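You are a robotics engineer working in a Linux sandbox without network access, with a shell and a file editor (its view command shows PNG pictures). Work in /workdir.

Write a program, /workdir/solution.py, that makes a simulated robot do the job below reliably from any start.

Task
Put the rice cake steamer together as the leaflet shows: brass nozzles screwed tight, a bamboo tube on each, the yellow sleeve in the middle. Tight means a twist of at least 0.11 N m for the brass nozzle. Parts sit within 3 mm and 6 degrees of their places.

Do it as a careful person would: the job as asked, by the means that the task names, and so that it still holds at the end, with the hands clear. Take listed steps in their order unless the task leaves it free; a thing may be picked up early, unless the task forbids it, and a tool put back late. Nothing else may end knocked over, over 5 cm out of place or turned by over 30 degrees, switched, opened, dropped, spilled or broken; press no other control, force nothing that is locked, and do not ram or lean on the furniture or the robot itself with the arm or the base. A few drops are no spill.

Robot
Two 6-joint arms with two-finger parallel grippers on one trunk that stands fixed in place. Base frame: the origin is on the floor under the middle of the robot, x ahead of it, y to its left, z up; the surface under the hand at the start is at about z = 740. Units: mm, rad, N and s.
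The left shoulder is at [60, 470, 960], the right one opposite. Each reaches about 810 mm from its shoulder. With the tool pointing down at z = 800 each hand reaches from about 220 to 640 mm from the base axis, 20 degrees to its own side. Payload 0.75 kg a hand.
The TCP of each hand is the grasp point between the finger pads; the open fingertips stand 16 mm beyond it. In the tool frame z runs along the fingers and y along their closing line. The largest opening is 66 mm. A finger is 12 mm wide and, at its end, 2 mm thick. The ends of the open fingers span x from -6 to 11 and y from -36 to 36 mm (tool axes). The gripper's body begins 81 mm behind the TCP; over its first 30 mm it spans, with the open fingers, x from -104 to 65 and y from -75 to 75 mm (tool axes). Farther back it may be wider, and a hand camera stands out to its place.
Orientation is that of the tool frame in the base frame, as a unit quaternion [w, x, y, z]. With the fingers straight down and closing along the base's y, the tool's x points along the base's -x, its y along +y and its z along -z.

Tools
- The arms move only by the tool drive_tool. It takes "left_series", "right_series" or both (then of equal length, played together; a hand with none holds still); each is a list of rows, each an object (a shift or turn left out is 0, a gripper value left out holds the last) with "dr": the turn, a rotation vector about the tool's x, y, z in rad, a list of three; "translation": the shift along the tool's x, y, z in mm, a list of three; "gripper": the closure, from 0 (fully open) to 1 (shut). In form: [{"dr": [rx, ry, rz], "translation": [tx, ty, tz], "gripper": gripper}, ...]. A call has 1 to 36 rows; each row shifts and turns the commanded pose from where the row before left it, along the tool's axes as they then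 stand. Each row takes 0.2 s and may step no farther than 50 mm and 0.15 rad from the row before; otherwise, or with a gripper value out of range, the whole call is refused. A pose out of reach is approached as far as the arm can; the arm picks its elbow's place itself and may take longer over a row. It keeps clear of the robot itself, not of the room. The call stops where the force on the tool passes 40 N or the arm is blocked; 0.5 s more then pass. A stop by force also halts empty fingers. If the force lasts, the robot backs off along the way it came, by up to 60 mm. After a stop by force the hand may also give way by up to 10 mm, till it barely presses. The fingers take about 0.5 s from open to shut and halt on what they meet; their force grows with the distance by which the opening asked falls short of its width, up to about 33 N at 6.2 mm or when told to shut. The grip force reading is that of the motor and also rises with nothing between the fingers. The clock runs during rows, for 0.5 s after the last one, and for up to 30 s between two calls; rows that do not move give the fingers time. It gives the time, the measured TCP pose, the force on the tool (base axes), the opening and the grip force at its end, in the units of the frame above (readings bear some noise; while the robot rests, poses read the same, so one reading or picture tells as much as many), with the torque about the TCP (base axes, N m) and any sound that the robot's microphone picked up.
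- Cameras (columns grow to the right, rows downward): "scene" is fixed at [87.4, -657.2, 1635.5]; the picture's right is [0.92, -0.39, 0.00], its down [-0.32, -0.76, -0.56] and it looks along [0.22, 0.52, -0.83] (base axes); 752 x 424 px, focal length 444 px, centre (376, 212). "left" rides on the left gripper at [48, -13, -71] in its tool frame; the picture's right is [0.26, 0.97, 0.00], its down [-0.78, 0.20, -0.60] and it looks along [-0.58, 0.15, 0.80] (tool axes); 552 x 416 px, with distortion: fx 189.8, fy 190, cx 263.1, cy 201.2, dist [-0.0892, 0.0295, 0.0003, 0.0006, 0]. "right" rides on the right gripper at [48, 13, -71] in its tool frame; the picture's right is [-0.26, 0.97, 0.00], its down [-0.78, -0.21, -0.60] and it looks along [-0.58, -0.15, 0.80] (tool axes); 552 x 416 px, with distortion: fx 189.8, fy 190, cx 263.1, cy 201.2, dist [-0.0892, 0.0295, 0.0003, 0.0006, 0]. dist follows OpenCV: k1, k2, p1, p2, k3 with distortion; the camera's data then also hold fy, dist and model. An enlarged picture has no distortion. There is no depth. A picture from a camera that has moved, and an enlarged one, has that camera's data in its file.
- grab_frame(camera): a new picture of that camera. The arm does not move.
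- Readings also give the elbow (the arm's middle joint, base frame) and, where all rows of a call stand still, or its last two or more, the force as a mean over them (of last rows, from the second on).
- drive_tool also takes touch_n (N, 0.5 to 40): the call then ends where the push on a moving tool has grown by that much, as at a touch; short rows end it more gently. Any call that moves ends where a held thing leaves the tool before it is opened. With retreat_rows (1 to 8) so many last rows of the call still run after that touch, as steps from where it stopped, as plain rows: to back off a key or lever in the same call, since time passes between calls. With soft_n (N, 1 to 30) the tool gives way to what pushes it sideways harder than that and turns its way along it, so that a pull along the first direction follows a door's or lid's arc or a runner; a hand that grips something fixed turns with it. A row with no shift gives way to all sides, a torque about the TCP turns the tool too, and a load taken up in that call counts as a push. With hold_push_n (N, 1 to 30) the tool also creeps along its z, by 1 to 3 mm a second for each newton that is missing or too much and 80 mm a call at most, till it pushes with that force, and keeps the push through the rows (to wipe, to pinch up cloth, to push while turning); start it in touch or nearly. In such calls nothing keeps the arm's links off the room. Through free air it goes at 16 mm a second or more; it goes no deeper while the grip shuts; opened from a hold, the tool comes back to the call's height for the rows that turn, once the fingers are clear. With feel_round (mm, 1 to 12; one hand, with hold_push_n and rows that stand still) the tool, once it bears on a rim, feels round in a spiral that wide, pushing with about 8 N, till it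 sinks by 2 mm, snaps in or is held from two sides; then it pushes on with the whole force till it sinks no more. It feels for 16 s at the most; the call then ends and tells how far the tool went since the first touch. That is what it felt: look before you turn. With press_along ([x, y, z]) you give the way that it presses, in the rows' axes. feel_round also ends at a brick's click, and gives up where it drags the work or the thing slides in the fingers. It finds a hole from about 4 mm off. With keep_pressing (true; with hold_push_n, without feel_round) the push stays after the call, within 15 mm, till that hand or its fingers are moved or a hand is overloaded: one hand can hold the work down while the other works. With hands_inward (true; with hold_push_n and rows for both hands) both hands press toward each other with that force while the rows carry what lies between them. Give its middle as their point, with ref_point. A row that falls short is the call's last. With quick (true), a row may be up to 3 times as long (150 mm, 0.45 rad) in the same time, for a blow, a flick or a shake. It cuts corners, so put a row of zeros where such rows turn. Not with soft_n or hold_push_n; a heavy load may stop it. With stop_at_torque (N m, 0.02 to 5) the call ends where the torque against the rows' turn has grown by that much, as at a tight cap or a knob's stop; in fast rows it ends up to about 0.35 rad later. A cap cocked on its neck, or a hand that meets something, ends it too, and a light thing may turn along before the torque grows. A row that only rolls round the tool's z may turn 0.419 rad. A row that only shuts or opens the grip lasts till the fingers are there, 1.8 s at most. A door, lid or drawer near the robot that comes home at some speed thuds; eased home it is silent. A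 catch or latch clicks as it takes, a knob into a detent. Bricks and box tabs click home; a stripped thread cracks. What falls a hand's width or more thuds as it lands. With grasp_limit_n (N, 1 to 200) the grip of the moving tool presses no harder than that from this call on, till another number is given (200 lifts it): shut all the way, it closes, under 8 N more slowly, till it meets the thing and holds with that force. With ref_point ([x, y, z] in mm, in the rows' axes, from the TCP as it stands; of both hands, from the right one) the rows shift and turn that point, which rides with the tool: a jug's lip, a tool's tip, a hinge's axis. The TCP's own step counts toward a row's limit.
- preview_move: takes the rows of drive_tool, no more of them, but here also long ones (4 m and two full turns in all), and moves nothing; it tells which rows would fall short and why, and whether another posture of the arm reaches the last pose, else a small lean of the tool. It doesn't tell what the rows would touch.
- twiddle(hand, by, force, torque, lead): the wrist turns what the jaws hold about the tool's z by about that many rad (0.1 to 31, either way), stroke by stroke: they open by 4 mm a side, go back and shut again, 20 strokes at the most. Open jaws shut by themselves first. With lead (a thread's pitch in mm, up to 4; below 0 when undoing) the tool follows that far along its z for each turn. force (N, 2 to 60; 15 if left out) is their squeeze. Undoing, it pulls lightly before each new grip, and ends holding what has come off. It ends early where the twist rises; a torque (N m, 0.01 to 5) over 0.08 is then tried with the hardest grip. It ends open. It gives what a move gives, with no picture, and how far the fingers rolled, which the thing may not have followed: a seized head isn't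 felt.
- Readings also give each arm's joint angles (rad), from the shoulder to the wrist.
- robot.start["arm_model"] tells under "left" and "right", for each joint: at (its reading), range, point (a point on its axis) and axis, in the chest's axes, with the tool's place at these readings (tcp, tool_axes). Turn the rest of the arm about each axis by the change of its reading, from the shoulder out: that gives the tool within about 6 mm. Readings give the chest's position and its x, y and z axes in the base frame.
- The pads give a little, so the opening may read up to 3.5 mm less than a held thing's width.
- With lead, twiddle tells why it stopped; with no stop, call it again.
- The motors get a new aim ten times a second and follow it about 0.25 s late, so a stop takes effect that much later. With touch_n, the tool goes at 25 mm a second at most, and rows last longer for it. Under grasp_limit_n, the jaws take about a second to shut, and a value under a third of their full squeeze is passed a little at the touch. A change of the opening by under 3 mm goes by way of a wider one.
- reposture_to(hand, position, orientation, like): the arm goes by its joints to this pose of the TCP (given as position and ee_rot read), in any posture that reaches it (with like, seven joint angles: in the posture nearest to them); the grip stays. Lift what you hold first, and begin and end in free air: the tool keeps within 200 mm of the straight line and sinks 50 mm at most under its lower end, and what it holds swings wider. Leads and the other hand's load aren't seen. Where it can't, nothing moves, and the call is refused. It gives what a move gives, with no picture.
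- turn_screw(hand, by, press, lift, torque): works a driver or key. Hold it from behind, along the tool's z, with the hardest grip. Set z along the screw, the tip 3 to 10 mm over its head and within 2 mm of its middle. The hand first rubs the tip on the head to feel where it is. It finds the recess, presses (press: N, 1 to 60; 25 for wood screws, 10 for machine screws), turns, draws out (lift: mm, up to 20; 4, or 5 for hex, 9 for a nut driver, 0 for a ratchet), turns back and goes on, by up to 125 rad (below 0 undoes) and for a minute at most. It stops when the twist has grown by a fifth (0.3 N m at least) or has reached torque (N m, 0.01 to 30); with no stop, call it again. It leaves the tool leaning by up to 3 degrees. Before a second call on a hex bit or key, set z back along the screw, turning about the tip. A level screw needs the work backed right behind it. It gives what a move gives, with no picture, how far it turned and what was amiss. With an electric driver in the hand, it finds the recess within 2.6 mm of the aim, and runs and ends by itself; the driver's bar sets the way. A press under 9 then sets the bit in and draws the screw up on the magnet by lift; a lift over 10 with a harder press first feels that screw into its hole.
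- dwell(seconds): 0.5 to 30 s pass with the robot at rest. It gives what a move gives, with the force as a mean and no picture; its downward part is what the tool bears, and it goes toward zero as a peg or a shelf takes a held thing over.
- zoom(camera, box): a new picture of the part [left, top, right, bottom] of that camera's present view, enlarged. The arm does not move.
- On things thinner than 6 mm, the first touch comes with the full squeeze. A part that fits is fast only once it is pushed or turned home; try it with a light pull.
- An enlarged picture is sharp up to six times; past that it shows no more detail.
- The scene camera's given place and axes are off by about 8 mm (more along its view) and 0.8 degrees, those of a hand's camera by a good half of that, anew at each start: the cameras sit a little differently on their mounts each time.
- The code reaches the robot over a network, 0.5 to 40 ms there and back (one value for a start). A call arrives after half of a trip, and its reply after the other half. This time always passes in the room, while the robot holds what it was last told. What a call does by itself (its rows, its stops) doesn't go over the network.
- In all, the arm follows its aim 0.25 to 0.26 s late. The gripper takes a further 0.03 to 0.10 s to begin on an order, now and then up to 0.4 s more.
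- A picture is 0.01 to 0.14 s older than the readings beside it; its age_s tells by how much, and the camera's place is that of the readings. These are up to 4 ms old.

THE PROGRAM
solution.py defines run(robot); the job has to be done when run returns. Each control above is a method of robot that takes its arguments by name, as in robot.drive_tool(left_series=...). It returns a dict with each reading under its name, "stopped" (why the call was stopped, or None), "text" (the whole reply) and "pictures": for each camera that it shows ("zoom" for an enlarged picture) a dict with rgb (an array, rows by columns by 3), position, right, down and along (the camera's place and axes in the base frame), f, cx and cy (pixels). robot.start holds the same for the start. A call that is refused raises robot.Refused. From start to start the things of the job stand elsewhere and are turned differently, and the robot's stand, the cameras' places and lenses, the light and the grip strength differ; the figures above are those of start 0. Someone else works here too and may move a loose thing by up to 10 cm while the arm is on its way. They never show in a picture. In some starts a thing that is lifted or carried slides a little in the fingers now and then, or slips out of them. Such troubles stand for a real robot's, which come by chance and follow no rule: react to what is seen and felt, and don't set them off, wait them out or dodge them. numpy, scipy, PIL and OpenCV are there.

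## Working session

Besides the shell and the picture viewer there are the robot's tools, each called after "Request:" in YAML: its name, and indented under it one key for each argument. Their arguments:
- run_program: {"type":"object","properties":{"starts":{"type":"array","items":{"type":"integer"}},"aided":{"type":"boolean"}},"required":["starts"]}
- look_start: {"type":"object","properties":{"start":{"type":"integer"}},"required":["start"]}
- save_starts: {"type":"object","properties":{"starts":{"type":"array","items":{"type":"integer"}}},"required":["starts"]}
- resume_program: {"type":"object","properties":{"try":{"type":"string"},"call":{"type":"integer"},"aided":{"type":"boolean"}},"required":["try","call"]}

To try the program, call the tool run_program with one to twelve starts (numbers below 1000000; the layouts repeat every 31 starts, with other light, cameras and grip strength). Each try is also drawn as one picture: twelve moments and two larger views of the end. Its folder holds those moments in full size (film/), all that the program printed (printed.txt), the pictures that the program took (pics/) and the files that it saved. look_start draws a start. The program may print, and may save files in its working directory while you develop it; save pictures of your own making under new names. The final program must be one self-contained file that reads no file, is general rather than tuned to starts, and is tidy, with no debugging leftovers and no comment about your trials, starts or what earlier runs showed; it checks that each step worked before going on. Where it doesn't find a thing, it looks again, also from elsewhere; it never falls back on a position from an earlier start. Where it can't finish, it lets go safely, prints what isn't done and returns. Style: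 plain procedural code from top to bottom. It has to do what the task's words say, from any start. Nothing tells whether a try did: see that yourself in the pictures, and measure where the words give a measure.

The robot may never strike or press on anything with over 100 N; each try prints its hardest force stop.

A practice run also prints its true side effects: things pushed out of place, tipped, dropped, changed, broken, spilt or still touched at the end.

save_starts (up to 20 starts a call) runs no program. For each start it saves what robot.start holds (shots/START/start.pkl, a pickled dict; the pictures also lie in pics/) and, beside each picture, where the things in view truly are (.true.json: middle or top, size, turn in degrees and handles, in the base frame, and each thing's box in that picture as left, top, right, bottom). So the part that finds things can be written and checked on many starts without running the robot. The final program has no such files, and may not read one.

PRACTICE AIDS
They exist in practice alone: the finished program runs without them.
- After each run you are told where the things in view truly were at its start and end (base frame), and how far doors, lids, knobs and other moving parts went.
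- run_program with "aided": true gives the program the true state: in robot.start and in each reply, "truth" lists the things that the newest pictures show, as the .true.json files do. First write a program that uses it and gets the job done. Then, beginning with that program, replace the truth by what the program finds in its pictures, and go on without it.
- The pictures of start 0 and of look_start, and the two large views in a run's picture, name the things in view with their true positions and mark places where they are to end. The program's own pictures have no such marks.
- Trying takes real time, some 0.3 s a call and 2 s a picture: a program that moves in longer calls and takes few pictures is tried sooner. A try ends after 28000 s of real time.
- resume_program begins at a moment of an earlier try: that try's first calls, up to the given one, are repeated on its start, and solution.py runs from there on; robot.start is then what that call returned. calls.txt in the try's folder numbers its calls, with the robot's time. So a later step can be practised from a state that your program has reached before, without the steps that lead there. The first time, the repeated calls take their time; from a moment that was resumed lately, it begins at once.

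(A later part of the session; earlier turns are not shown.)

```bash
cd /workdir && cat src/a_core.py src/b_move.py src/c_see.py
```

```text
"""Puts the rice cake steamer together: lid, three screwed nozzles, three tubes, three sleeves.

The hand cameras first calibrate the arms and find the parts. Every part is measured again just
before it is gripped, while it is held, and after it is let go. Lengths are in mm, angles in rad.
"""
from functools import lru_cache
from types import SimpleNamespace as Bag

import cv2
import numpy as np
from scipy.spatial.transform import Rotation

S = Bag()  # the robot, its last reply, and what is known of the arms and of the things
X, Y, Z = np.eye(3)


class Trouble(Exception):
    """A step didn't go as it should."""


# ---------------------------------------------------------------- poses, as 4 x 4 matrices or arrays of them

def unit(v):
    return v / np.linalg.norm(v, axis=-1, keepdims=True)


def length(v):
    return np.linalg.norm(v, axis=-1)


def at(p):
    p = np.asarray(p, float)
    T = np.zeros(p.shape[:-1] + (4, 4)) + np.eye(4)
    T[..., :3, 3] = p
    return T


def about(axis, angle):
    """A turn about X, Y or Z."""
    k = int(np.argmax(axis))
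    i, j = (k + 1) % 3, (k + 2) % 3
    T = np.zeros(np.shape(angle) + (4, 4)) + np.eye(4)
    T[..., i, i] = T[..., j, j] = np.cos(angle)
    T[..., j, i], T[..., i, j] = np.sin(angle), -np.sin(angle)
    return T


def frame(R, p):
    T = at(p)
    T[..., :3, :3] = R
    return T


def turn(vector):
    return cv2.Rodrigues(np.asarray(vector, float))[0]


def turn_vector(R):
    return Rotation.from_matrix(R).as_rotvec()


def place(T):
    return T[..., :3, 3]


def apply(T, points):
    return points @ np.swapaxes(T[..., :3, :3], -1, -2) + (place(T) if T.ndim == 2 else place(T)[..., None, :])


def inverse(T):
    return np.linalg.inv(T)


def between(A, B, share):
    R = A[:3, :3] @ turn(share * turn_vector(A[:3, :3].T @ B[:3, :3]))
    return frame(R, place(A) + share * (place(B) - place(A)))


def gap(A, B):
    """The distance and the angle between two poses."""
    return length(place(A) - place(B)), length(turn_vector(A[:3, :3].T @ B[:3, :3]))


def tilt_of(T):
    return np.arccos(np.clip(T[..., 2, 2], -1, 1))


def yaw_of(T):
    return np.arctan2(T[..., 1, 0], T[..., 0, 0])


def pointing(p, heading=0.0, lean=0.0):
    """A tool pose with the fingers down, leaning toward the heading; the camera looks that way too."""
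    return at(p) @ about(Z, heading) @ about(Y, np.pi - np.asarray(lean))


def grid(*axes):
    return np.stack(np.meshgrid(*axes, indexing="ij"), -1).reshape(-1, len(axes)).astype(float)


# ---------------------------------------------------------------- the arms

SIDE = {"left": 1, "right": -1}
ELBOW_OFFSET, UPPER_ARM, FOREARM, HAND, WIDEST = 59.55, 300.0, 300.0, 199.7, 66.0
JOINT_LOW = np.array([-2.2, -1.5, 0.42, -2.7, 0.22, -2.95])
JOINT_HIGH = np.array([2.2, 1.17, 2.7, 2.7, 2.1, 2.95])


def shoulder(hand):
    return np.array([60.0, SIDE[hand] * 470.0, 960.0]) + S.arm[hand].shift


def forward(hand, q):
    s, q = -SIDE[hand], np.moveaxis(q, -1, 0)
    elbow = at(shoulder(hand)) @ about(Z, s * q[0]) @ about(Y, q[1]) @ at([ELBOW_OFFSET, 0, UPPER_ARM])
    wrist = elbow @ about(Y, q[2]) @ at(FOREARM * Z)
    return wrist @ about(Z, s * q[3]) @ about(Y, q[4]) @ about(Z, s * q[5]) @ at(HAND * Z)


def backward(hand, T):
    """The joint angles of tool poses; NaN where the arm is too short."""
    s, w = -SIDE[hand], place(T) - HAND * T[..., :3, 2] - shoulder(hand)
    upper, span = np.hypot(ELBOW_OFFSET, UPPER_ARM), length(w)
    span = np.where((span > 100) & (span < upper + FOREARM), span, np.nan)
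    waist, slope = np.arctan2(w[..., 1], w[..., 0]), np.arctan2(length(w[..., :2]), w[..., 2])
    first = slope - np.arccos((upper**2 + span**2 - FOREARM**2) / (2 * upper * span))
    first -= np.arctan2(ELBOW_OFFSET, UPPER_ARM)
    second = slope + np.arccos((FOREARM**2 + span**2 - upper**2) / (2 * FOREARM * span))
    M = about(Y, -second) @ about(Z, -waist) @ T
    return np.stack([s * waist, first, second - first, s * np.arctan2(M[..., 1, 2], M[..., 0, 2]),
                     tilt_of(M), s * np.arctan2(M[..., 2, 1], -M[..., 2, 0])], -1)


def slack(hand, q):
    """How far true joint angles are from the nearest limit; below 0 if out of reach."""
    q = q - S.arm[hand].offsets
    return np.nan_to_num(np.minimum(q - JOINT_LOW, JOINT_HIGH - q).min(-1), nan=-1)


# ---------------------------------------------------------------- moving the soft arms

JOINT_BAND = np.array([0.0013, 0.0105, 0.0033, 0.003, 0.0015, 0.0015])  # half of the friction's dead band
JOINT_STILL = np.array([0.0005, 0.0007, 0.001, 0.004, 0.004, 0.006])


def read_pose(hand):
    w, x, y, z = S.reply[hand + "_ee_rot"]
    return frame(Rotation.from_quat([x, y, z, w]).as_matrix(), S.reply[hand + "_position"])


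def finer(hand, angles, reckoned):
    """The motors' angles, refined by a tool pose that the robot has reckoned from them."""
    fine = backward(hand, at(S.arm[hand].shift) @ reckoned)
    return fine if np.abs(fine - angles).max() < 0.03 else angles


def motors(hand):
    return finer(hand, np.array(S.reply[hand + "_joint angles"])[[0, 1, 3, 4, 5, 6]], read_pose(hand))


def joints(hand):
    return motors(hand) + S.arm[hand].offsets


def tool(hand):
    """Where the tool truly is."""
    return forward(hand, joints(hand))


def opening(hand):
    return S.reply[hand + "_opening"]


def forget_aim(hand):
    """At the start and after a stop, the robot's aim lies where the arm stands."""
    arm = S.arm[hand]
    arm.aim, arm.sag, arm.way = motors(hand), np.zeros(6), np.zeros(6)


def command(hand, rows):
    """Tells whether the rows ran to their end."""
    S.reply = S.robot.drive_tool(**{hand + "_series": rows})
    if S.reply["stopped"] or "out of reach" in S.reply["text"]:
        forget_aim(hand)
        return False
    return True


def send(hand, rows):
    for k in range(0, len(rows), 36):
        if not command(hand, rows[k:k + 36]):
            raise Trouble(f"the {hand} arm " + (S.reply["stopped"] or "fell short"))


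def drive(hand, path):
    """Drive through true joint angles. Each joint's aim leads by its sag and by its friction band."""
    arm = S.arm[hand]
    if np.isnan(path).any() or slack(hand, path).min() < min(-0.06, slack(hand, joints(hand)) - 0.02):
        raise Trouble(f"a pose is out of the {hand} arm's reach")
    last = turned = motors(hand)
    aim, way, lead, rows = arm.aim, arm.way, arm.aim - last, []
    for q in path - arm.offsets:
        moving = np.abs(q - last) > JOINT_STILL
        flips = moving & (np.sign(q - last) != way)
        way = np.where(moving, np.sign(q - last), way)
        lead = np.where(flips, arm.sag + way * JOINT_BAND, lead)
        turned, last = np.where(flips, last, turned), np.where(moving, q, last)
        A, B = forward(hand, aim), forward(hand, last + lead)
        far, angle = gap(A, B)
        n = int(max(far / 48, angle / 0.145)) + 1
        for k in range(n):
            step = inverse(between(A, B, k / n)) @ between(A, B, (k + 1) / n)
            rows.append({"translation": place(step).tolist(), "dr": turn_vector(step[:3, :3]).tolist()})
        aim = last + lead
    send(hand, rows + [{}])
    q = motors(hand)
    if np.abs(aim - q).max() > 0.25:
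        forget_aim(hand)
        raise Trouble(f"the {hand} arm didn't get where it was sent")
    arm.sag = np.where((q - turned) * way > 0.003, aim - q - way * JOINT_BAND, arm.sag)
    arm.aim, arm.way = aim, way


def step_to(hand, T):
    drive(hand, backward(hand, T[None]))


def eased(rows):
    """Shares of a way, one for each row, that begin and end gently."""
    n = max(1, int(np.ceil(rows)))
    steps = np.ones(n) if n < 3 else np.r_[0.3, 0.7, np.ones(n - 2), 0.7, 0.3]
    return np.cumsum(steps) / steps.sum()


def line(hand, T, speed=80):
    """Move straight to a pose."""
    A = tool(hand)
    far, angle = gap(A, T)
    drive(hand, backward(hand, np.array([between(A, T, s) for s in eased(max(far, 300 * angle) / (0.2 * speed))])))


def rise(hand, height, speed=80):
    line(hand, at(height * Z) @ tool(hand), speed)


def settle(hand, T, point=np.zeros(3), within=0.6, axes=(1, 1, 1)):
    """Correct what the soft joints leave over, till a point of the tool's frame is where T has it along these axes."""
    for _ in range(6):
        A = tool(hand)
        miss, askew = (apply(T, point) - apply(A, point)) * axes, all(axes) and gap(A, T)[1] > 0.015
        if length(miss * [1, 1, 0.5]) < within and not askew:
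            return
        step_to(hand, T if askew else at(0.9 * miss) @ A)


def roll(hand, angle, push=0.0):
    """Turn the last joint alone, and follow along the tool's z."""
    arm, n = S.arm[hand], int(abs(angle) / 0.41) + 1
    send(hand, [{"dr": [0, 0, float(angle / n)], "translation": [0, 0, float(push / n)]}] * n + [{}])
    arm.aim = backward(hand, forward(hand, arm.aim) @ at(push * Z) @ about(Z, angle))
    arm.way[5] = np.sign(-SIDE[hand] * angle) or arm.way[5]


def jaws(hand, width):
    command(hand, [{"gripper": float(1 - min(width, WIDEST) / WIDEST)}])


def swing_path(hand, a, b, speed=180):
    """Joint angles from a to b, one set for each row."""
    tips = place(forward(hand, a + np.linspace(0, 1, 7)[:, None] * (b - a)))
    rows = max(length(np.diff(tips, axis=0)).sum() / (0.2 * speed), np.abs(b - a).max() / (0.2 * speed / 270))
    return a + eased(rows)[:, None] * (b - a)


# ---------------------------------------------------------------- pictures, outlines and fits

def make_view(picture, camera, width):
    """A picture with its camera's true pose and its colour gradients."""
    rgb = picture["rgb"]
    soft = np.log(cv2.GaussianBlur(rgb.astype(np.float32), (0, 0), 0.8) + 30)
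    gx, gy = (cv2.Sobel(soft, cv2.CV_32F, a, 1 - a, scale=2500).astype(np.int16) for a in (1, 0))
    k1, k2, p1, p2 = np.array(picture.get("dist", np.zeros(5)), float)[:4]
    grain = np.percentile(length(gx[::3, ::3]), 30)
    return Bag(rgb=rgb, gx=gx, gy=gy, width=width, camera=camera, lens=(k1, k2, p1, p2),
               f=np.array([picture["f"], picture.get("fy", picture["f"])]),
               centre=np.array([picture["cx"], picture["cy"]]), faint=max(240, 3.5 * grain),
               usable=np.ones(rgb.shape[:2], bool))


def project(view, points):
    """Pixels and depths of points. What lies outside of the lens's field gets a pixel off the picture."""
    v = (points - place(view.camera)) @ view.camera[:3, :3]
    depth = np.maximum(v[..., 2], 1e-3)
    x, y = np.clip(v[..., 0] / depth, -2.3, 2.3), np.clip(v[..., 1] / depth, -2.3, 2.3)
    k1, k2, p1, p2 = view.lens
    r = x * x + y * y
    bulge = 1 + r * (k1 + k2 * r)
    pixels = np.stack([x * bulge + 2 * p1 * x * y + p2 * (r + 2 * x * x),
                       y * bulge + p1 * (r + 2 * y * y) + 2 * p2 * x * y], -1)
    return pixels * view.f + view.centre, depth


def lookup(image, pixels, outside=0):
    u, v = np.rint(pixels[..., 0]).astype(int), np.rint(pixels[..., 1]).astype(int)
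    within = (u >= 2) & (v >= 2) & (u < image.shape[1] - 2) & (v < image.shape[0] - 2)
    values = image[np.where(within, v, 0), np.where(within, u, 0)]
    values[~within] = outside
    return values


def loop(half_x, half_y, radius, z, x=0.0, y=0.0, spacing=2.5):
    """Points and tangents round a level rectangle with round corners."""
    a = np.linspace(0, 2 * np.pi, max(24, 4 * int(np.pi * radius / spacing / 2)), endpoint=False) + 0.01
    c, s = np.cos(a), np.sin(a)
    parts = [np.c_[x + np.sign(c) * (half_x - radius) + radius * c,
                   y + np.sign(s) * (half_y - radius) + radius * s, z + 0 * a, -s, c, 0 * a]]
    for sign in (1, -1):
        side_x, side_y = x + sign * half_x, y + sign * half_y
        if half_x > radius:
            parts.append(stroke([x - half_x + radius, side_y, z], [x + half_x - radius, side_y, z], 4))
        if half_y > radius:
            parts.append(stroke([side_x, y - half_y + radius, z], [side_x, y + half_y - radius, z], 4))
    return np.vstack(parts)


def ring(radius, z, x=0.0, y=0.0):
    return loop(radius, radius, radius, z, x, y)


def stroke(a, b, spacing=2.5):
    a, b = np.array(a, float), np.array(b, float)
    n = max(2, int(length(b - a) / spacing))
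    return np.c_[a + (b - a) * ((np.arange(n)[:, None] + 0.5) / n), np.tile(unit(b - a), (n, 1))]


def shape(lines=(), rods=(), blocks=(), slabs=()):
    """Edges (lines), upright cylinders (x, y, radius, foot, top) and boxes (low, high corner).

    Rods and blocks show their silhouettes and hide what is behind them; slabs only hide."""
    return Bag(lines=list(lines), rods=list(rods), blocks=list(blocks), slabs=list(slabs))


def inside(form, points):
    """Which points lie in the form's solids."""
    out = np.zeros(len(points), bool)
    for low, high in form.blocks + form.slabs:
        out |= ((points > low) & (points < high)).all(1)
    for x, y, radius, foot, top in form.rods:
        out |= (length(points[:, :2] - [x, y]) < radius) & (points[:, 2] > foot) & (points[:, 2] < top)
    return out


def hidden(form, eye, points):
    """Which points the form's solids hide from the eye; all in the form's frame."""
    d = points - eye
    d = np.where(np.abs(d) < 1e-9, 1e-9, d)
    out = np.zeros(len(points), bool)
    for low, high in form.blocks + form.slabs:
        a, b = (np.add(low, 0.3) - eye) / d, (np.subtract(high, 0.3) - eye) / d
        near, far = np.minimum(a, b).max(1), np.maximum(a, b).min(1)
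        out |= (near < far) & (near < 1) & (far > 0)
    for x, y, radius, foot, top in form.rods:
        e = eye[:2] - [x, y]
        flat = (d[:, :2] ** 2).sum(1)
        mid = -(d[:, :2] @ e) / flat
        half = np.sqrt(np.maximum(mid**2 - (e @ e - (radius - 0.3) ** 2) / flat, 0))
        a, b = (foot + 0.3 - eye[2]) / d[:, 2], (top - 0.3 - eye[2]) / d[:, 2]
        near, far = np.maximum(mid - half, np.minimum(a, b)), np.minimum(mid + half, np.maximum(a, b))
        out |= (near < far) & (near < 1) & (far > 0)
    return out


def outline(form, eye):
    """Points and tangents of the edges that an eye sees; all in the form's frame."""
    parts = list(form.lines)
    for x, y, radius, foot, top in form.rods:
        e = eye[:2] - [x, y]
        if length(e) > radius + 1:
            for sign in (1, -1):
                a = np.arctan2(e[1], e[0]) + sign * np.arccos(radius / length(e))
                p = [x + radius * np.cos(a), y + radius * np.sin(a)]
                parts.append(stroke([*p, foot], [*p, top], 3.5))
    for low, high in form.blocks:
        faces = [(low, np.less(eye, low)), (high, np.greater(eye, high))]
        for k in range(3):
            i, j = (k + 1) % 3, (k + 2) % 3
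            for at_i, shows_i in faces:
                for at_j, shows_j in faces:
                    if shows_i[i] != shows_j[j]:
                        a, b = np.zeros(3), np.zeros(3)
                        a[[i, j, k]], b[[i, j, k]] = (at_i[i], at_j[j], low[k] + 1), (at_i[i], at_j[j], high[k] - 1)
                        parts.append(stroke(a, b))
    edges = np.vstack(parts)
    return edges[~hidden(form, eye, edges[:, :3])]


def unhidden(view, points, others):
    """Which points the view shows, past the fingers and the other things."""
    shown = lookup(view.usable, project(view, points)[0], False)
    for other in others:
        back = inverse(other.pose)
        shown &= ~hidden(other.form, apply(back, place(view.camera)), apply(back, points))
    return shown


def visible_edges(view, form, T, others):
    edges = outline(form, apply(inverse(T), place(view.camera)))
    points, tangents = apply(T, edges[:, :3]), edges[:, 3:] @ T[:3, :3].T
    shown = unhidden(view, points, others)
    return points[shown], tangents[shown]


def crossing_edges(view, form, T, others):
    """How many visible edge points run across the way that most of them run. It takes both ways to fix a place."""
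    tangents = visible_edges(view, form, T, others)[1][:, :2]
    return np.linalg.eigvalsh(tangents.T @ tangents)[0]


def match_edges(view, points, tangents, reach):
    """For each point: how far the picture's edge lies beside it (mm), how clear it is, and
    how that distance changes as the point moves."""
    pixels = project(view, points)[0]
    slope = np.stack([project(view, points + 0.1 * e)[0] - pixels for e in np.eye(3)], -1) / 0.1
    along = unit(np.einsum("nij,nj->ni", slope, tangents) + 1e-9)
    across = np.c_[-along[:, 1], along[:, 0]]
    pull = np.einsum("ni,nij->nj", across, slope)
    scale = length(pull)
    span = np.maximum(reach * scale, 1.6)
    steps = np.arange(-np.ceil(min(span.max(), 60)) - 1, np.ceil(min(span.max(), 60)) + 1.1, 0.7)
    steps -= steps.mean()
    probes = (pixels[:, None] + steps[:, None] * across[:, None]).astype(np.float32)
    gx, gy = (cv2.remap(g, probes, None, cv2.INTER_LINEAR) for g in (view.gx, view.gy))
    a, b = across[:, :1, None], across[:, 1:, None]
    crossing = length(gx * a + gy * b)
    strength = (crossing - 1.5 * length(gy * a - gx * b)) * lookup(view.usable, probes, False)
    left, mid, right = crossing[:, :-2], crossing[:, 1:-1], crossing[:, 2:]
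    strength, steps = strength[:, 1:-1], steps[1:-1]
    crests = (mid >= left) & (mid > right) & (strength > 0.5 * view.faint)
    clear = strength / (np.abs(strength) + view.faint)
    merit = crests * clear * np.exp(-0.7 * (steps / span[:, None]) ** 2) * (np.abs(steps) <= span[:, None])
    n, best = np.arange(len(points)), merit.argmax(1)
    fine = 0.35 * (right - left)[n, best] / np.maximum((2 * mid - left - right)[n, best], 1e-9)
    found = merit[n, best] > 0
    return np.where(found, steps[best] + fine, 0) / scale, found * clear[n, best], pull / scale[:, None], scale


def robust_step(found, reach, firm, away):
    """A least-squares step that discounts stray edges, and the share of the edges that match after it.

    found has a row for each edge point: its distance, clearness and scale, and the distance's derivatives."""
    off, clear, scale, J = found[:, 0], found[:, 1], found[:, 2], found[:, 3:]
    spread, step = np.hypot(0.3, 0.4 / scale), np.zeros(len(away))
    for loose in (0.6 * reach, 0.4 * reach, 0.25 * reach, 0.25 * reach):
        w = clear / (1 + ((off - J @ step) / np.maximum(loose, spread)) ** 2) ** 2 / spread**2 / 6
        step = np.linalg.solve(J.T @ (J * w[:, None]) + firm, J.T @ (w * off) - firm @ away)
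    return step, np.mean(clear * np.exp(-0.5 * ((off - J @ step) / (1.3 * spread)) ** 2))


def fit(views, form, T, shift, tilt, reaches, others=()):
    """Move a pose till the form's outline lies on the pictures' edges. Gives it and the share that matches.

    shift (mm) and tilt (degrees) tell how far it may move along and about the base's axes."""
    first, firm, share = T, np.diag(1 / (np.r_[shift, np.radians(tilt)] + 1e-5) ** 2), 0.0
    for reach in reaches:
        found = []
        for view in views:
            points, tangents = visible_edges(view, form, T, others)
            if len(points) >= 15:
                off, clear, pull, scale = match_edges(view, points, tangents, reach)
                found.append(np.c_[off, clear, scale, pull, np.cross(points - place(T), pull)])
        if not found:
            return first, 0.0
        away = np.r_[place(T) - place(first), turn_vector(T[:3, :3] @ first[:3, :3].T)]
        step, share = robust_step(np.vstack(found), reach, firm, away)
        T = frame(turn(step[3:]) @ T[:3, :3], place(T) + step[:3])
    return T, share


def scan(views, form, poses, shifts, step, others=(), count=2):
    """The poses whose outlines lie best on the pictures' edges, each tried at all the shifts (step mm apart)."""
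    scores = np.zeros((len(poses), len(shifts)))
    for view in views:
        doubled = ((view.gx + np.complex64(1j) * view.gy) ** 2).sum(2)
        doubled *= view.usable / (np.abs(doubled) + np.float32(1.5 * view.faint) ** 2)
        blur = np.clip(0.35 * step * view.f[0] / project(view, place(poses[0]))[1], 0.7, 12)
        field = cv2.GaussianBlur(np.dstack([doubled.real, doubled.imag]), (0, 0), blur).view(np.complex64)[..., 0]
        field *= max(1, blur / 2)
        for score, T in zip(scores, poses):
            points, tangents = visible_edges(view, form, T, others)
            few = slice(0, None, len(points) // 70 + 1)
            along = (project(view, points[few] + 0.1 * tangents[few])[0] - project(view, points[few])[0]) @ [1, 1j]
            found = lookup(field, project(view, points[few] + shifts[:, None])[0])
            score -= (found * np.exp(-2j * np.angle(along))).real.sum(1) / (len(along) + 15)
    return [at(shifts[scores[k].argmax()]) @ poses[k] for k in np.argsort(-scores.max(1))[:count]]
```

```bash
cd /workdir && cat src/e_parts.py src/f_find.py
```

```text
# ---------------------------------------------------------------- the things, each from the middle of its foot

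TABLE, BOARD, RIM, SKIRT = 740.0, 10.0, 65.0, 8.0
PLATE, STUD_TOP, STUDS, TAB_Y = 12.0, 21.1, (-70.0, 0.0, 70.0), 50.9
DISC_TOP, THREAD = 12.0, 4.5  # a nozzle rests THREAD over the plate before it is screwed down
LID_SEAT = at((RIM - SKIRT) * Z)


def board_form(half_x, half_y, pegs):
    return shape([loop(half_x, half_y, 1, BOARD)], [(x, 44, 8, BOARD, 23) for x in pegs],
                 [([-half_x, half_y - 6, BOARD], [half_x, half_y, 32])],
                 [([-half_x, -half_y, 0], [half_x, half_y, BOARD])])


FORMS = {
    "boiler": shape([loop(115, 55, 8.5, RIM), loop(113, 53, 6.5, RIM)],
                    blocks=[([115, -21.6, 43], [133, 21.6, 48]), ([-133, -21.6, 43], [-115, 21.6, 48])],
                    slabs=[([-115, -55, 0], [115, 55, RIM - 1])]),
    "lid": shape([loop(116.4, 56.8, 9.5, PLATE)] + [ring(r, STUD_TOP, x) for x in STUDS for r in (4.7, 3.3)],
                 [(x, 0, 5.8, PLATE, STUD_TOP - 2) for x in STUDS],
                 [([-17.4, y - 3.5, PLATE], [17.4, y + 3.5, 29]) for y in (-TAB_Y, TAB_Y)],
                 [([-117.5, -58, SKIRT - 2], [117.5, 58, PLATE])]),
    "nozzle": shape([ring(19.9, 0), ring(19.65, DISC_TOP), ring(9, DISC_TOP), ring(7, 35), ring(3.95, 35)],
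                    [(0, 0, 19.9, 0, DISC_TOP - 0.2), (0, 0, 9, DISC_TOP, 31)]),
    "tube": shape([ring(r, z) for r in (13.4, 10.5) for z in (0.3, 109.7)] + [ring(14.4, 53.5), ring(14.4, 56.5)],
                  [(0, 0, 14.1, 0.5, 109.2)]),
    "sleeve": shape([ring(18.2, 0), ring(15, 0), ring(18.2, 55), ring(15, 55)], [(0, 0, 19, 0.5, 54)]),
    "nozzle board": board_form(135, 125, ()),
    "tube board": board_form(110, 110, STUDS),
}
# What shows of the boiler under its lid: its dark handles, short of their bevels.
HANDLES = shape(blocks=[([115, -21.4, 44], [131.8, 21.4, 48]), ([-131.8, -21.4, 44], [-115, 21.4, 48])],
                slabs=FORMS["boiler"].slabs)
HEIGHT = {"nozzle": 35.0, "tube": 110.0, "sleeve": 55.0}
ROUND_PARTS = ([("sleeve", "red"), ("sleeve", "green"), ("sleeve", "yellow")]
               + 3 * [("tube", "bamboo")] + 3 * [("nozzle", "brass")])


class Thing:
    """stud is the number of the stud that a part has been put on; turned and tight tell how far a nozzle is screwed."""

    def __init__(self, kind, colour=None):
        self.kind, self.colour, self.form = kind, colour, FORMS[kind]
        self.pose, self.stud, self.turned, self.tight = None, None, 0.0, False

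    def __str__(self):
        return f"{self.colour} {self.kind}" if self.colour else self.kind


def solids(form):
    """The corners of the form's convex pieces."""
    pieces = [np.vstack([ring(radius, z, x, y)[:, :3] for z in (foot, top)]) for x, y, radius, foot, top in form.rods]
    return pieces + [grid(*zip(low, high)) for low, high in form.blocks + form.slabs]


def corners(thing):
    return apply(thing.pose, np.vstack(solids(thing.form)))


def thing_cloud(thing):
    points = np.vstack([thing.form.lines[0][::2, :3]] + [piece[::3] for piece in solids(thing.form)])
    return np.vstack([points * [1, 1, share] for share in (0, 0.33, 0.67, 1)])


def middle(thing):
    return corners(thing).mean(0)


def but(thing, things):
    """The other things, as far as their places are known."""
    return [t for t in things if t is not thing and t.pose is not None]


def beside(thing):
    """The things that stay where they are when this one is carried."""
    return [t for t in but(thing, S.things) if thing is not S.lid or t.stud is None]


def over(thing, points, margin=0.0):
    """Which points lie over a board or over the boiler's body."""
    low, high = thing.form.slabs[0]
    return (np.abs(apply(inverse(thing.pose), points)[..., :2]) < np.add(high[:2], margin)).all(-1)


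def level_at(points):
    """The height of the table or board at these points."""
    return TABLE + BOARD * np.any([over(board, points) for board in S.boards], axis=0)


def on_the_table(T):
    return at([*place(T)[:2], TABLE]) @ about(Z, yaw_of(T))


def loose_parts():
    return [t for t in S.things if t.kind in HEIGHT and t.stud is None]


def mounted_parts():
    return [t for t in S.things if t.stud is not None]


def untightened():
    return [t for t in S.things if t.kind == "nozzle" and not t.tight]


def mounted(kind, stud):
    return next((t for t in S.things if t.kind == kind and t.stud == stud), None)


def seat(kind, stud, tight=True):
    """Where a part belongs on the lid."""
    height = DISC_TOP if kind != "nozzle" else 0 if tight else THREAD
    return S.lid.pose @ at([STUDS[stud], 0, PLATE + height])


def follow_lid():
    for thing in mounted_parts():
        thing.pose = seat(thing.kind, thing.stud, thing.tight)


def lid_like(T):
    """The lid's pose, or that with a half turn if it is nearer to T."""
    return min((S.lid.pose, S.lid.pose @ about(Z, np.pi)), key=lambda pose: gap(pose, T)[1])


def lid_offset():
    """How far the lid's edge is from its place on the boiler."""
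    goal, edge = S.boiler.pose @ LID_SEAT, np.array([110 * X, -110 * X, 50 * Y, -50 * Y])
    return np.abs(apply(inverse(goal) @ lid_like(goal), edge) - edge).max()


def lid_lies_on_boiler():
    return bool(over(S.boiler, place(S.lid.pose)))


def join_lid_and_boiler(T):
    """The boiler stands at the place and the turn of T, and the lid sits on it."""
    S.boiler.pose = on_the_table(T)
    S.lid.pose = S.boiler.pose @ LID_SEAT
    follow_lid()


def sits_on(stud, kind, T):
    local = inverse(seat(kind, stud, False)) @ T
    return length(local[:2, 3]) < 6 and -8 < local[2, 3] < (3 if kind == "nozzle" else 9) and tilt_of(local) < 0.15


def stud_under(kind, T):
    """The stud on which a part in this pose sits, or None."""
    return next((stud for stud in range(len(STUDS)) if sits_on(stud, kind, T)), None)


def bare(kind):
    """The studs that lack a part of this kind, from right to left."""
    studs = [stud for stud in range(len(STUDS)) if not mounted(kind, stud)]
    return sorted(studs, key=lambda stud: seat(kind, stud)[1, 3])


# ---------------------------------------------------------------- finding the things in many views at once

CELL, LAYER, BORDER, FAINT_FIT, FAIR_FIT = 4.0, 8.0, 50, 0.2, 0.33
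NEAREST_MIDDLE = 290  # a flat thing nearer to the robot than this would hang over the table's edge
MAP_X, MAP_Y = np.arange(0, 961, CELL), np.arange(-820, 861, CELL)
COLOURS = ("wood", "bamboo", "brass", "yellow", "red", "green", "dark")
OTHER_TILTS = {"nozzle": (((11, 21), 45, 0.55), ((90, 119, 180), 24, 0.3)), "sleeve": (((17,), 45, 0.4),), "tube": ()}


def tints(rgb, white):
    """Warmth, redness and brightness, against the grey of the table."""
    r, g, b = np.moveaxis(np.log(rgb + np.float32(5)) - white, -1, 0)
    return (r + g) / 2 - b, r - g, (r + g) / 2


def balance_colours(hand, views):
    """What grey and what wood look like to a hand's camera."""
    points = grid(np.arange(330, 700, 8), np.arange(-450, 600, 8), [TABLE])
    pixels = [(v, project(v, points)[0]) for v in views if v.hand == hand]
    rgb = np.vstack([lookup(v.rgb, u)[lookup(v.usable, u, False)] for v, u in pixels])
    logs = np.log(rgb + np.float32(5))
    grey = logs[np.abs(logs[:, 0] - logs[:, 2]) < 0.35]
    S.arm[hand].white = np.median(grey - grey[:, 1:2], 0) + np.median(grey[:, 1])
    warmth, _, brightness = tints(rgb, S.arm[hand].white)
    S.arm[hand].wood = np.median(warmth[(warmth > 0.25) & (warmth < 0.65) & (brightness > -0.1)])


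def colours(hand, rgb):
    """How well pixels match each of COLOURS, from 0 to 1."""
    warmth, redness, brightness = tints(rgb, S.arm[hand].white)
    warmth = warmth / S.arm[hand].wood

    def band(value, *knees):
        return np.interp(value, knees, (0, 1, 1, 0))

    golden = band(redness, -0.1, 0.03, 0.5, 0.65)
    return np.stack([band(warmth, 0.45, 0.7, 1.35, 1.7) * band(brightness, -0.9, -0.4, 8, 9) * (redness > -0.1),
                     band(warmth, 1.15, 1.4, 2.2, 2.9) * band(redness - 0.11 * warmth, -0.2, -0.1, 0.05, 0.1),
                     band(warmth, 1.4, 2.0, 4.0, 6.0) * golden, band(warmth, 2.2, 2.9, 20, 21) * golden,
                     band(redness, 0.45, 0.65, 8, 9), band(redness, -9, -8, -0.3, -0.15),
                     band(brightness, -9, -8, -1.0, -0.5) * band(warmth, -9, -8, 0.7, 1.4)], -1)


def overlay(views, z, sample):
    """The weighted mean of what the views show in a level plane."""
    points = grid(MAP_X, MAP_Y, [z]).reshape(len(MAP_X), len(MAP_Y), 3)
    total, weights = None, np.full(points.shape[:2] + (1,), 0.05, np.float32)
    for view in views:
        x, y, _ = place(view.camera)
        near = tuple(slice(*np.searchsorted(axis, [c - 360, c + 360])) for axis, c in ((MAP_X, x + 120), (MAP_Y, y)))
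        pixels = project(view, points[near])[0].astype(np.float32)
        weight = lookup(view.usable, pixels, False) * (250 / length(points[near] - place(view.camera)).clip(200)) ** 3
        values = sample(view, pixels) * weight[..., None].astype(np.float32)
        total = np.zeros(points.shape[:2] + values.shape[2:], values.dtype) if total is None else total
        total[near] += values
        weights[near] += weight[..., None]
    return total / weights


def colour_maps(views, top):
    """For each height up to top, in steps of LAYER: how well each of COLOURS shows there."""
    classes = {id(view): (255 * colours(view.hand, view.rgb)).astype(np.uint8) for view in views}
    return np.array([overlay(views, z, lambda view, pixels: lookup(classes[id(view)], pixels)).astype(np.uint8)
                     for z in np.arange(TABLE + LAYER, top, LAYER)])


def shade(painted, colour):
    return painted[..., COLOURS.index(colour)] / np.float32(255)


def shade_at(layers, points):
    k, i, j = (np.rint((points[..., axis] - low) / step).astype(int).clip(0, size - 1) for axis, low, step, size
               in zip((2, 0, 1), (TABLE + LAYER, MAP_X[0], MAP_Y[0]), (LAYER, CELL, CELL), layers.shape))
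    return layers[k, i, j]


def edge_map(views, z):
    """The edges in a level plane, as complex numbers with twice the direction across them."""
    def sample(view, pixels):
        fine = cv2.resize(pixels, None, fx=2, fy=2)
        gx, gy = (cv2.remap(g, fine, None, cv2.INTER_LINEAR).astype(np.float32) for g in (view.gx, view.gy))
        du, dv = np.moveaxis(cv2.Sobel(fine, -1, 0, 1) + np.complex64(1j) * cv2.Sobel(fine, -1, 1, 0), -1, 0)[..., None]
        doubled = ((gx * du + gy * dv) ** 2).sum(2) / (np.abs(du * dv.conj()) + 1e-6)[..., 0]
        doubled /= np.abs(doubled) + np.float32(1.5 * view.faint) ** 2
        return cv2.GaussianBlur(np.dstack([doubled.real, doubled.imag]), (0, 0), 1.4)[::2, ::2]

    return overlay(views, z, sample) @ [1, 1j]


def moved(image, offset):
    """The inner part of a map, as seen from an offset."""
    i, j = BORDER + int(round(offset[0] / CELL)), BORDER + int(round(offset[1] / CELL))
    return image[i:i + len(MAP_X) - 2 * BORDER, j:j + len(MAP_Y) - 2 * BORDER]


def peaks(scores, poses, count, apart, near=None):
    """The best scores and poses, given a map of scores for each pose at the origin; anywhere, or near a point."""
    scores = np.array(scores, np.float32)
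    best, which, found = scores.max(0), scores.argmax(0), []
    x, y = MAP_X[BORDER:-BORDER, None], MAP_Y[None, BORDER:-BORDER]
    if near is not None:
        best[np.hypot(x - near[0], y - near[1]) > 130] = -9
    for _ in range(count):
        i, j = np.unravel_index(best.argmax(), best.shape)
        found.append((best[i, j], at([x[i, 0], y[0, j], 0]) @ poses[which[i, j]]))
        best[np.hypot(x - x[i, 0], y - y[0, j]) < apart] = -9
    return found


def best_first(results):
    return sorted(results, key=lambda result: -result[0])


def flat_guesses(views, wood, kind, feet, near=None):
    """Poses at which the outer edge of a boiler, a lid or a board shows."""
    rim, found = FORMS[kind].lines[0], []
    rim = rim[np.abs(rim[:, 3:5]).max(1) > 0.99999][::3]
    for foot in feet:
        edges = edge_map(views, foot + rim[0, 2])
        poses, scores = at(foot * Z) @ about(Z, np.radians(np.arange(0, 180, 3))), []
        for T in poses:
            facing = (edges * np.exp(-2j * yaw_of(T))).real.astype(np.float32)
            points = apply(T, rim[:, :3])
            score = sum(moved(facing, p) * float(ty**2 - tx**2) for p, (tx, ty) in zip(points, rim[:, 3:5]))
            if "board" in kind:
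                score += sum(moved(wood, 0.94 * p) - moved(wood, 1.08 * p) for p in points)
            else:
                score -= sum(moved(wood, 0.7 * p) for p in points) / 2
            scores.append(score / len(rim))
        found += peaks(scores, poses, 8, 35, near)
    return [T for _, T in best_first(found)]


def lid_guesses(painted, count=4):
    """Poses, however tilted, at which the lid's brass studs and dark tabs show on its bare plate."""
    wood, brass, dark = (shade(painted, colour) for colour in ("wood", "brass", "dark"))
    dots = np.array([layer - 1.5 * cv2.GaussianBlur(layer, (0, 0), 4) for layer in brass])
    dots *= (MAP_X > NEAREST_MIDDLE - 70)[:, None] & (MAP_X < 760)[:, None] & (np.abs(MAP_Y) < 660)
    k, i, j = np.unravel_index(np.argsort(-dots, None)[:1200], dots.shape)
    yaw, pitch, bank = np.radians(grid(range(0, 180, 5), range(-28, 29, 7), range(-60, 61, 10))).T
    turns, found = about(Z, yaw) @ about(Y, pitch) @ about(X, bank) @ at(-(PLATE + 5) * Z), []
    studs = apply(turns, grid(STUDS, [0], [PLATE + 5]))
    tabs = apply(turns, grid((-10, 10), (-TAB_Y, TAB_Y), [PLATE + 9]))
    plate = apply(turns, grid((-95, -35, 35, 95), (-25, 25), [PLATE + 3]))
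    filled, lowest = np.maximum(wood, np.maximum(brass, dark)), apply(turns, solids(FORMS["lid"])[-1])[..., 2].min(1)
    for p in np.c_[MAP_X[i], MAP_Y[j], TABLE + LAYER * (k + 1)]:
        score = shade_at(dots, studs + p).min(1)
        score += (shade_at(dark, tabs + p).mean(1) - shade_at(filled, plate + p).mean(1)) / 2
        score -= (p[2] + lowest < TABLE - 8) | (p[2] + lowest > TABLE + RIM + 15)
        found.append((score.max(), at(p) @ turns[score.argmax()]))
    guesses = []
    for _, T in best_first(found):
        if len(guesses) < count and all(length(place(T) - place(other)) > 12 for other in guesses):
            guesses.append(T)
    return guesses


def resting_poses(kind, tilts, yaws):
    """A round part over the origin, tilted and turned, with its lowest point at height 0."""
    poses = np.array([about(Z, np.radians(yaw)) @ about(Y, np.radians(tilt)) @ at(-HEIGHT[kind] / 3 * Z)
                      for tilt in tilts for yaw in (yaws if tilt % 180 else [0])])
    return at(-apply(poses, np.vstack(solids(FORMS[kind])))[..., 2:].min(1) * Z) @ poses


def round_guesses(layers, kind, feet, count):
    """Poses at which a round part is filled with its colour, but not what lies beside it."""
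    def rings(grow, beyond):
        return np.vstack([ring(radius + grow, z)[::4, :3] for _, _, radius, foot, top in FORMS[kind].rods
                          for z in np.linspace(foot - beyond, top + beyond, int((top - foot) / 16) + 2)])

    def mean_at(points):
        heights = np.clip(np.rint((points[:, 2] - TABLE) / LAYER).astype(int) - 1, 0, len(layers) - 1)
        return sum(moved(layers[k], p) for k, p in zip(heights, points)) / len(points)

    found = []
    for foot in feet:
        for tilt in (0,) if kind == "nozzle" else (0, 90):
            poses, scores = at(foot * Z) @ resting_poses(kind, [tilt], range(0, 180, 12)), []
            for T in poses:
                hull = cv2.convexHull(apply(T, np.vstack(solids(FORMS[kind])))[:, :2].astype(np.float32))
                around = [p for p in apply(T, np.vstack([rings(8, -3), rings(-4, 9)]))
                          if cv2.pointPolygonTest(hull, p[:2].tolist(), True) < -5]
                scores.append(mean_at(apply(T, rings(-4, -3))) - 0.6 * mean_at(np.array(around)))
            found += peaks(scores, poses, count, 26)
    return found


def nearest(views, p, count):
    """The views that show a point best."""
    shown = [v for v in views if lookup(v.usable, project(v, p[None])[0], False)[0]]
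    return sorted(shown, key=lambda v: length(place(v.camera) - p))[:count]


def best_fit(views, kind, poses, tilt, others):
    """The share and the pose of the best fit near any of the guessed poses."""
    views = nearest(views, apply(poses[0], np.vstack(solids(FORMS[kind]))).mean(0), 6 if kind in HEIGHT else 10)
    across = np.arange(-12, 13, 3)
    poses = scan(views, FORMS[kind], poses, grid(across, across, (-8, -4, 0, 4, 8)), 3, others)
    fits = [fit(views, FORMS[kind], T, (4, 4, 4), tilt, (4, 3, 2, 1.5), others) for T in poses]
    return best_first((share, T) for T, share in fits)[0]


def core(kind, T):
    return apply(T, grid((-6, 0, 6), (-6, 0, 6), np.linspace(5, HEIGHT[kind] - 5, 8)))


def clashes(kind, T, others):
    """Whether a round part would share its place with another thing; on a stud, with one of its own kind."""
    if stud_under(kind, T) is not None:
        others = [o for o in others if o.kind == kind]
    return any(inside(o.form, apply(inverse(o.pose), core(kind, T))).any() for o in others)


def flat_candidates(views, painted, thing):
    """Where a boiler, a lid or a board may be. A lid with parts on it stays on the boiler, and near its old place."""
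    kind, wood, on_boiler = thing.kind, shade(painted, "wood")[0], TABLE + RIM - SKIRT
    if thing is S.lid and S.lid_on and mounted_parts():
        return flat_guesses(views, wood, kind, [on_boiler], place(thing.pose))[:6]
    feet = [TABLE] if thing is not S.lid else [TABLE, TABLE + BOARD] + [on_boiler] * (S.table is not None)
    rivals = [place(o.pose) for o in but(thing, S.boards if thing in S.boards else [S.boiler, S.lid])]
    guesses = [T for T in flat_guesses(views, wood, kind, feet) if T[0, 3] > NEAREST_MIDDLE
               and all(length(place(T) - p) > 110 or abs(T[2, 3] - p[2]) > 30 for p in rivals)]
    return guesses[:3] + (lid_guesses(painted) if thing is S.lid else [])


def search_flat(views, painted, thing):
    """The shares and poses of the best few fits of a boiler, a lid or a board."""
    others = but(thing, [S.boiler, S.lid] + S.boards)
    if thing is S.lid:
        bank, pitch, yaw = grid((0, -0.09, 0.09), (0, -0.06, 0.06), (0, -0.04, 0.04)).T
        turns, tilt = about(Z, yaw) @ about(Y, pitch) @ about(X, bank), (4, 4, 3)
    else:
        yaws = {"boiler": (0,), "nozzle board": (0, 180), "tube board": (0, 90, 180, 270)}[thing.kind]
        turns, tilt = about(Z, np.radians(yaws)), (0, 0, 3)
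    return [best_fit(views, thing.kind, T @ turns, tilt, others) for T in flat_candidates(views, painted, thing)]


def find_flat(views, painted, thing):
    """One that was seen before is taken to be where it was, unless it fits clearly better elsewhere."""
    before, results = thing.pose, [(FAINT_FIT, None)]
    if before is not None:
        tilt = (3, 3, 3) if thing is S.lid else (0, 0, 3)
        share, T = best_fit(views, thing.kind, [before], tilt, but(thing, S.things))
        results += [(share + 0.08, T), (FAINT_FIT + (0.01 * S.lid_on if thing is S.lid else 0.08), before)]
    if best_first(results)[0][0] < 0.48:
        results += search_flat(views, painted, thing)
    found = best_first(results)[0][1]
    if found is None:
        raise Trouble(f"the {thing} isn't found")
    thing.pose = found
    if thing is S.lid and before is not None:
        S.lid.pose = lid_like(before)
        follow_lid()


def fit_round(views, kind, guess, others):
    """A short part may also lean on a board's edge, and a nozzle may lie in several ways."""
    share, T = best_fit(views, kind, [guess], (4, 4, 8 * (tilt_of(guess) > 1)), others)
    for tilts, step, enough in OTHER_TILTS[kind]:
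        if share < enough and tilt_of(guess) < 1:
            poses = at(place(guess) - 3 * Z) @ resting_poses(kind, tilts, range(0, 360, step))
            share, T = best_first([(share, T), best_fit(views, kind, poses, (8, 8, 8), others)])[0]
    return share, T


def find_round(views, painted, things, feet, others):
    """Find the loose round parts; one that has slipped may sit on a stud. The surest guesses go first."""
    results, others = [], list(others)
    for kind, colour in dict.fromkeys((t.kind, t.colour) for t in things):
        wanted = [t for t in things if t.colour == colour]
        layers, seats = shade(painted, colour), [seat(kind, stud, False) for stud in bare(kind)] * S.lid_on
        guesses = round_guesses(layers, kind, feet, 3 * len(wanted) + 1)
        for filled, guess in best_first(guesses + [(shade_at(layers, core(kind, T)).mean(), T) for T in seats]):
            afloat = guess[2, 3] > TABLE + RIM - SKIRT and not over(S.boiler, place(guess), 20)
            if filled < 0.12 or afloat or clashes(kind, guess, others):
                continue
            share, T = fit_round(views, kind, guess, others)
            results.append((share * filled**0.3, share, T, wanted))
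            thing = next((t for t in wanted if t.pose is None), None)
            if share > 0.4 and not clashes(kind, T, others):
                thing.pose = T
                others.append(thing)
                if thing is wanted[-1]:
                    break
    for _, share, T, wanted in best_first(results):
        thing = next((t for t in wanted if t.pose is None), None)
        if thing and share > FAINT_FIT and not clashes(thing.kind, T, others):
            thing.pose = T
            others.append(thing)


def confirm(views, thing):
    """Measure a thing where it is believed to be; forget its place if it isn't there."""
    if thing.pose is not None:
        share, T = best_fit(views, thing.kind, [thing.pose], (3, 3, 3), but(thing, S.things))
        thing.pose = T if share > FAIR_FIT else None


def straighten(thing):
    """Let a thing rest exactly on the table or on a board. Tells whether it stands level there."""
    if thing.pose[2, 2] < -0.5 and thing.kind in ("tube", "sleeve"):
        thing.pose = thing.pose @ at(HEIGHT[thing.kind] * Z) @ about(X, np.pi)
    foot = place(thing.pose)
    levels = [TABLE] if thing in S.boards else level_at(foot + ring(8, 0)[:, :3])
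    level = min(levels, key=lambda z: abs(z - foot[2]))
    stands = abs(foot[2] - level) < 15 and tilt_of(thing.pose) < np.radians(9 if thing.kind in HEIGHT else 2)
    if stands:
        x, y, _ = apply(thing.pose, HEIGHT.get(thing.kind, 0) / 2 * Z)
        thing.pose = at([x, y, level]) @ about(Z, yaw_of(thing.pose))
    elif thing.kind in HEIGHT:
        cloud = apply(thing.pose, thing_cloud(thing))
        air = (cloud[:, 2] - level_at(cloud)).min()
        thing.pose = at(-air * Z * (abs(air) < 6)) @ thing.pose
    return stands


def find_things(views):
    """Check the believed places of the loose things, and search for those that aren't there."""
    painted = colour_maps(views, 865 if S.table is None else 930)
    if S.lid_on:
        find_flat(views, painted, S.lid)
        S.lid_on = bool(S.lid.pose[2, 3] > TABLE + RIM / 2)
    if S.lid_on:
        S.boiler.pose = on_the_table(S.lid.pose)
    for thing in S.boards if S.lid_on else [S.boiler, S.lid] + S.boards:
        find_flat(views, painted, thing)
    for thing in loose_parts():
        confirm(views, thing)
    lost = [t for t in S.things if t.pose is None]
    feet = [TABLE + BOARD / 2] + [TABLE + RIM - SKIRT + PLATE] * S.lid_on
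    find_round(views, painted, lost, feet, but(None, S.things))


def find_clutter(spots):
    """Discs that cover what else stands on the table, from the spots of it that the views share."""
    spots = spots[(spots[:, 2] > TABLE + 25) & (spots[:, 2] < TABLE + 450) & (spots[:, 0] > 450)]
    for thing in but(None, S.things + S.boards):
        box, local = np.vstack(solids(thing.form)), apply(inverse(thing.pose), spots)
        spots = spots[((local < box.min(0) - 25) | (local > box.max(0) + 25)).any(1)]
    crowded = (length(spots[:, None] - spots) < 60).sum(1) >= 3
    return [ring(25, z + 25, x, y)[::4, :3] for x, y, z in spots[crowded]]
```

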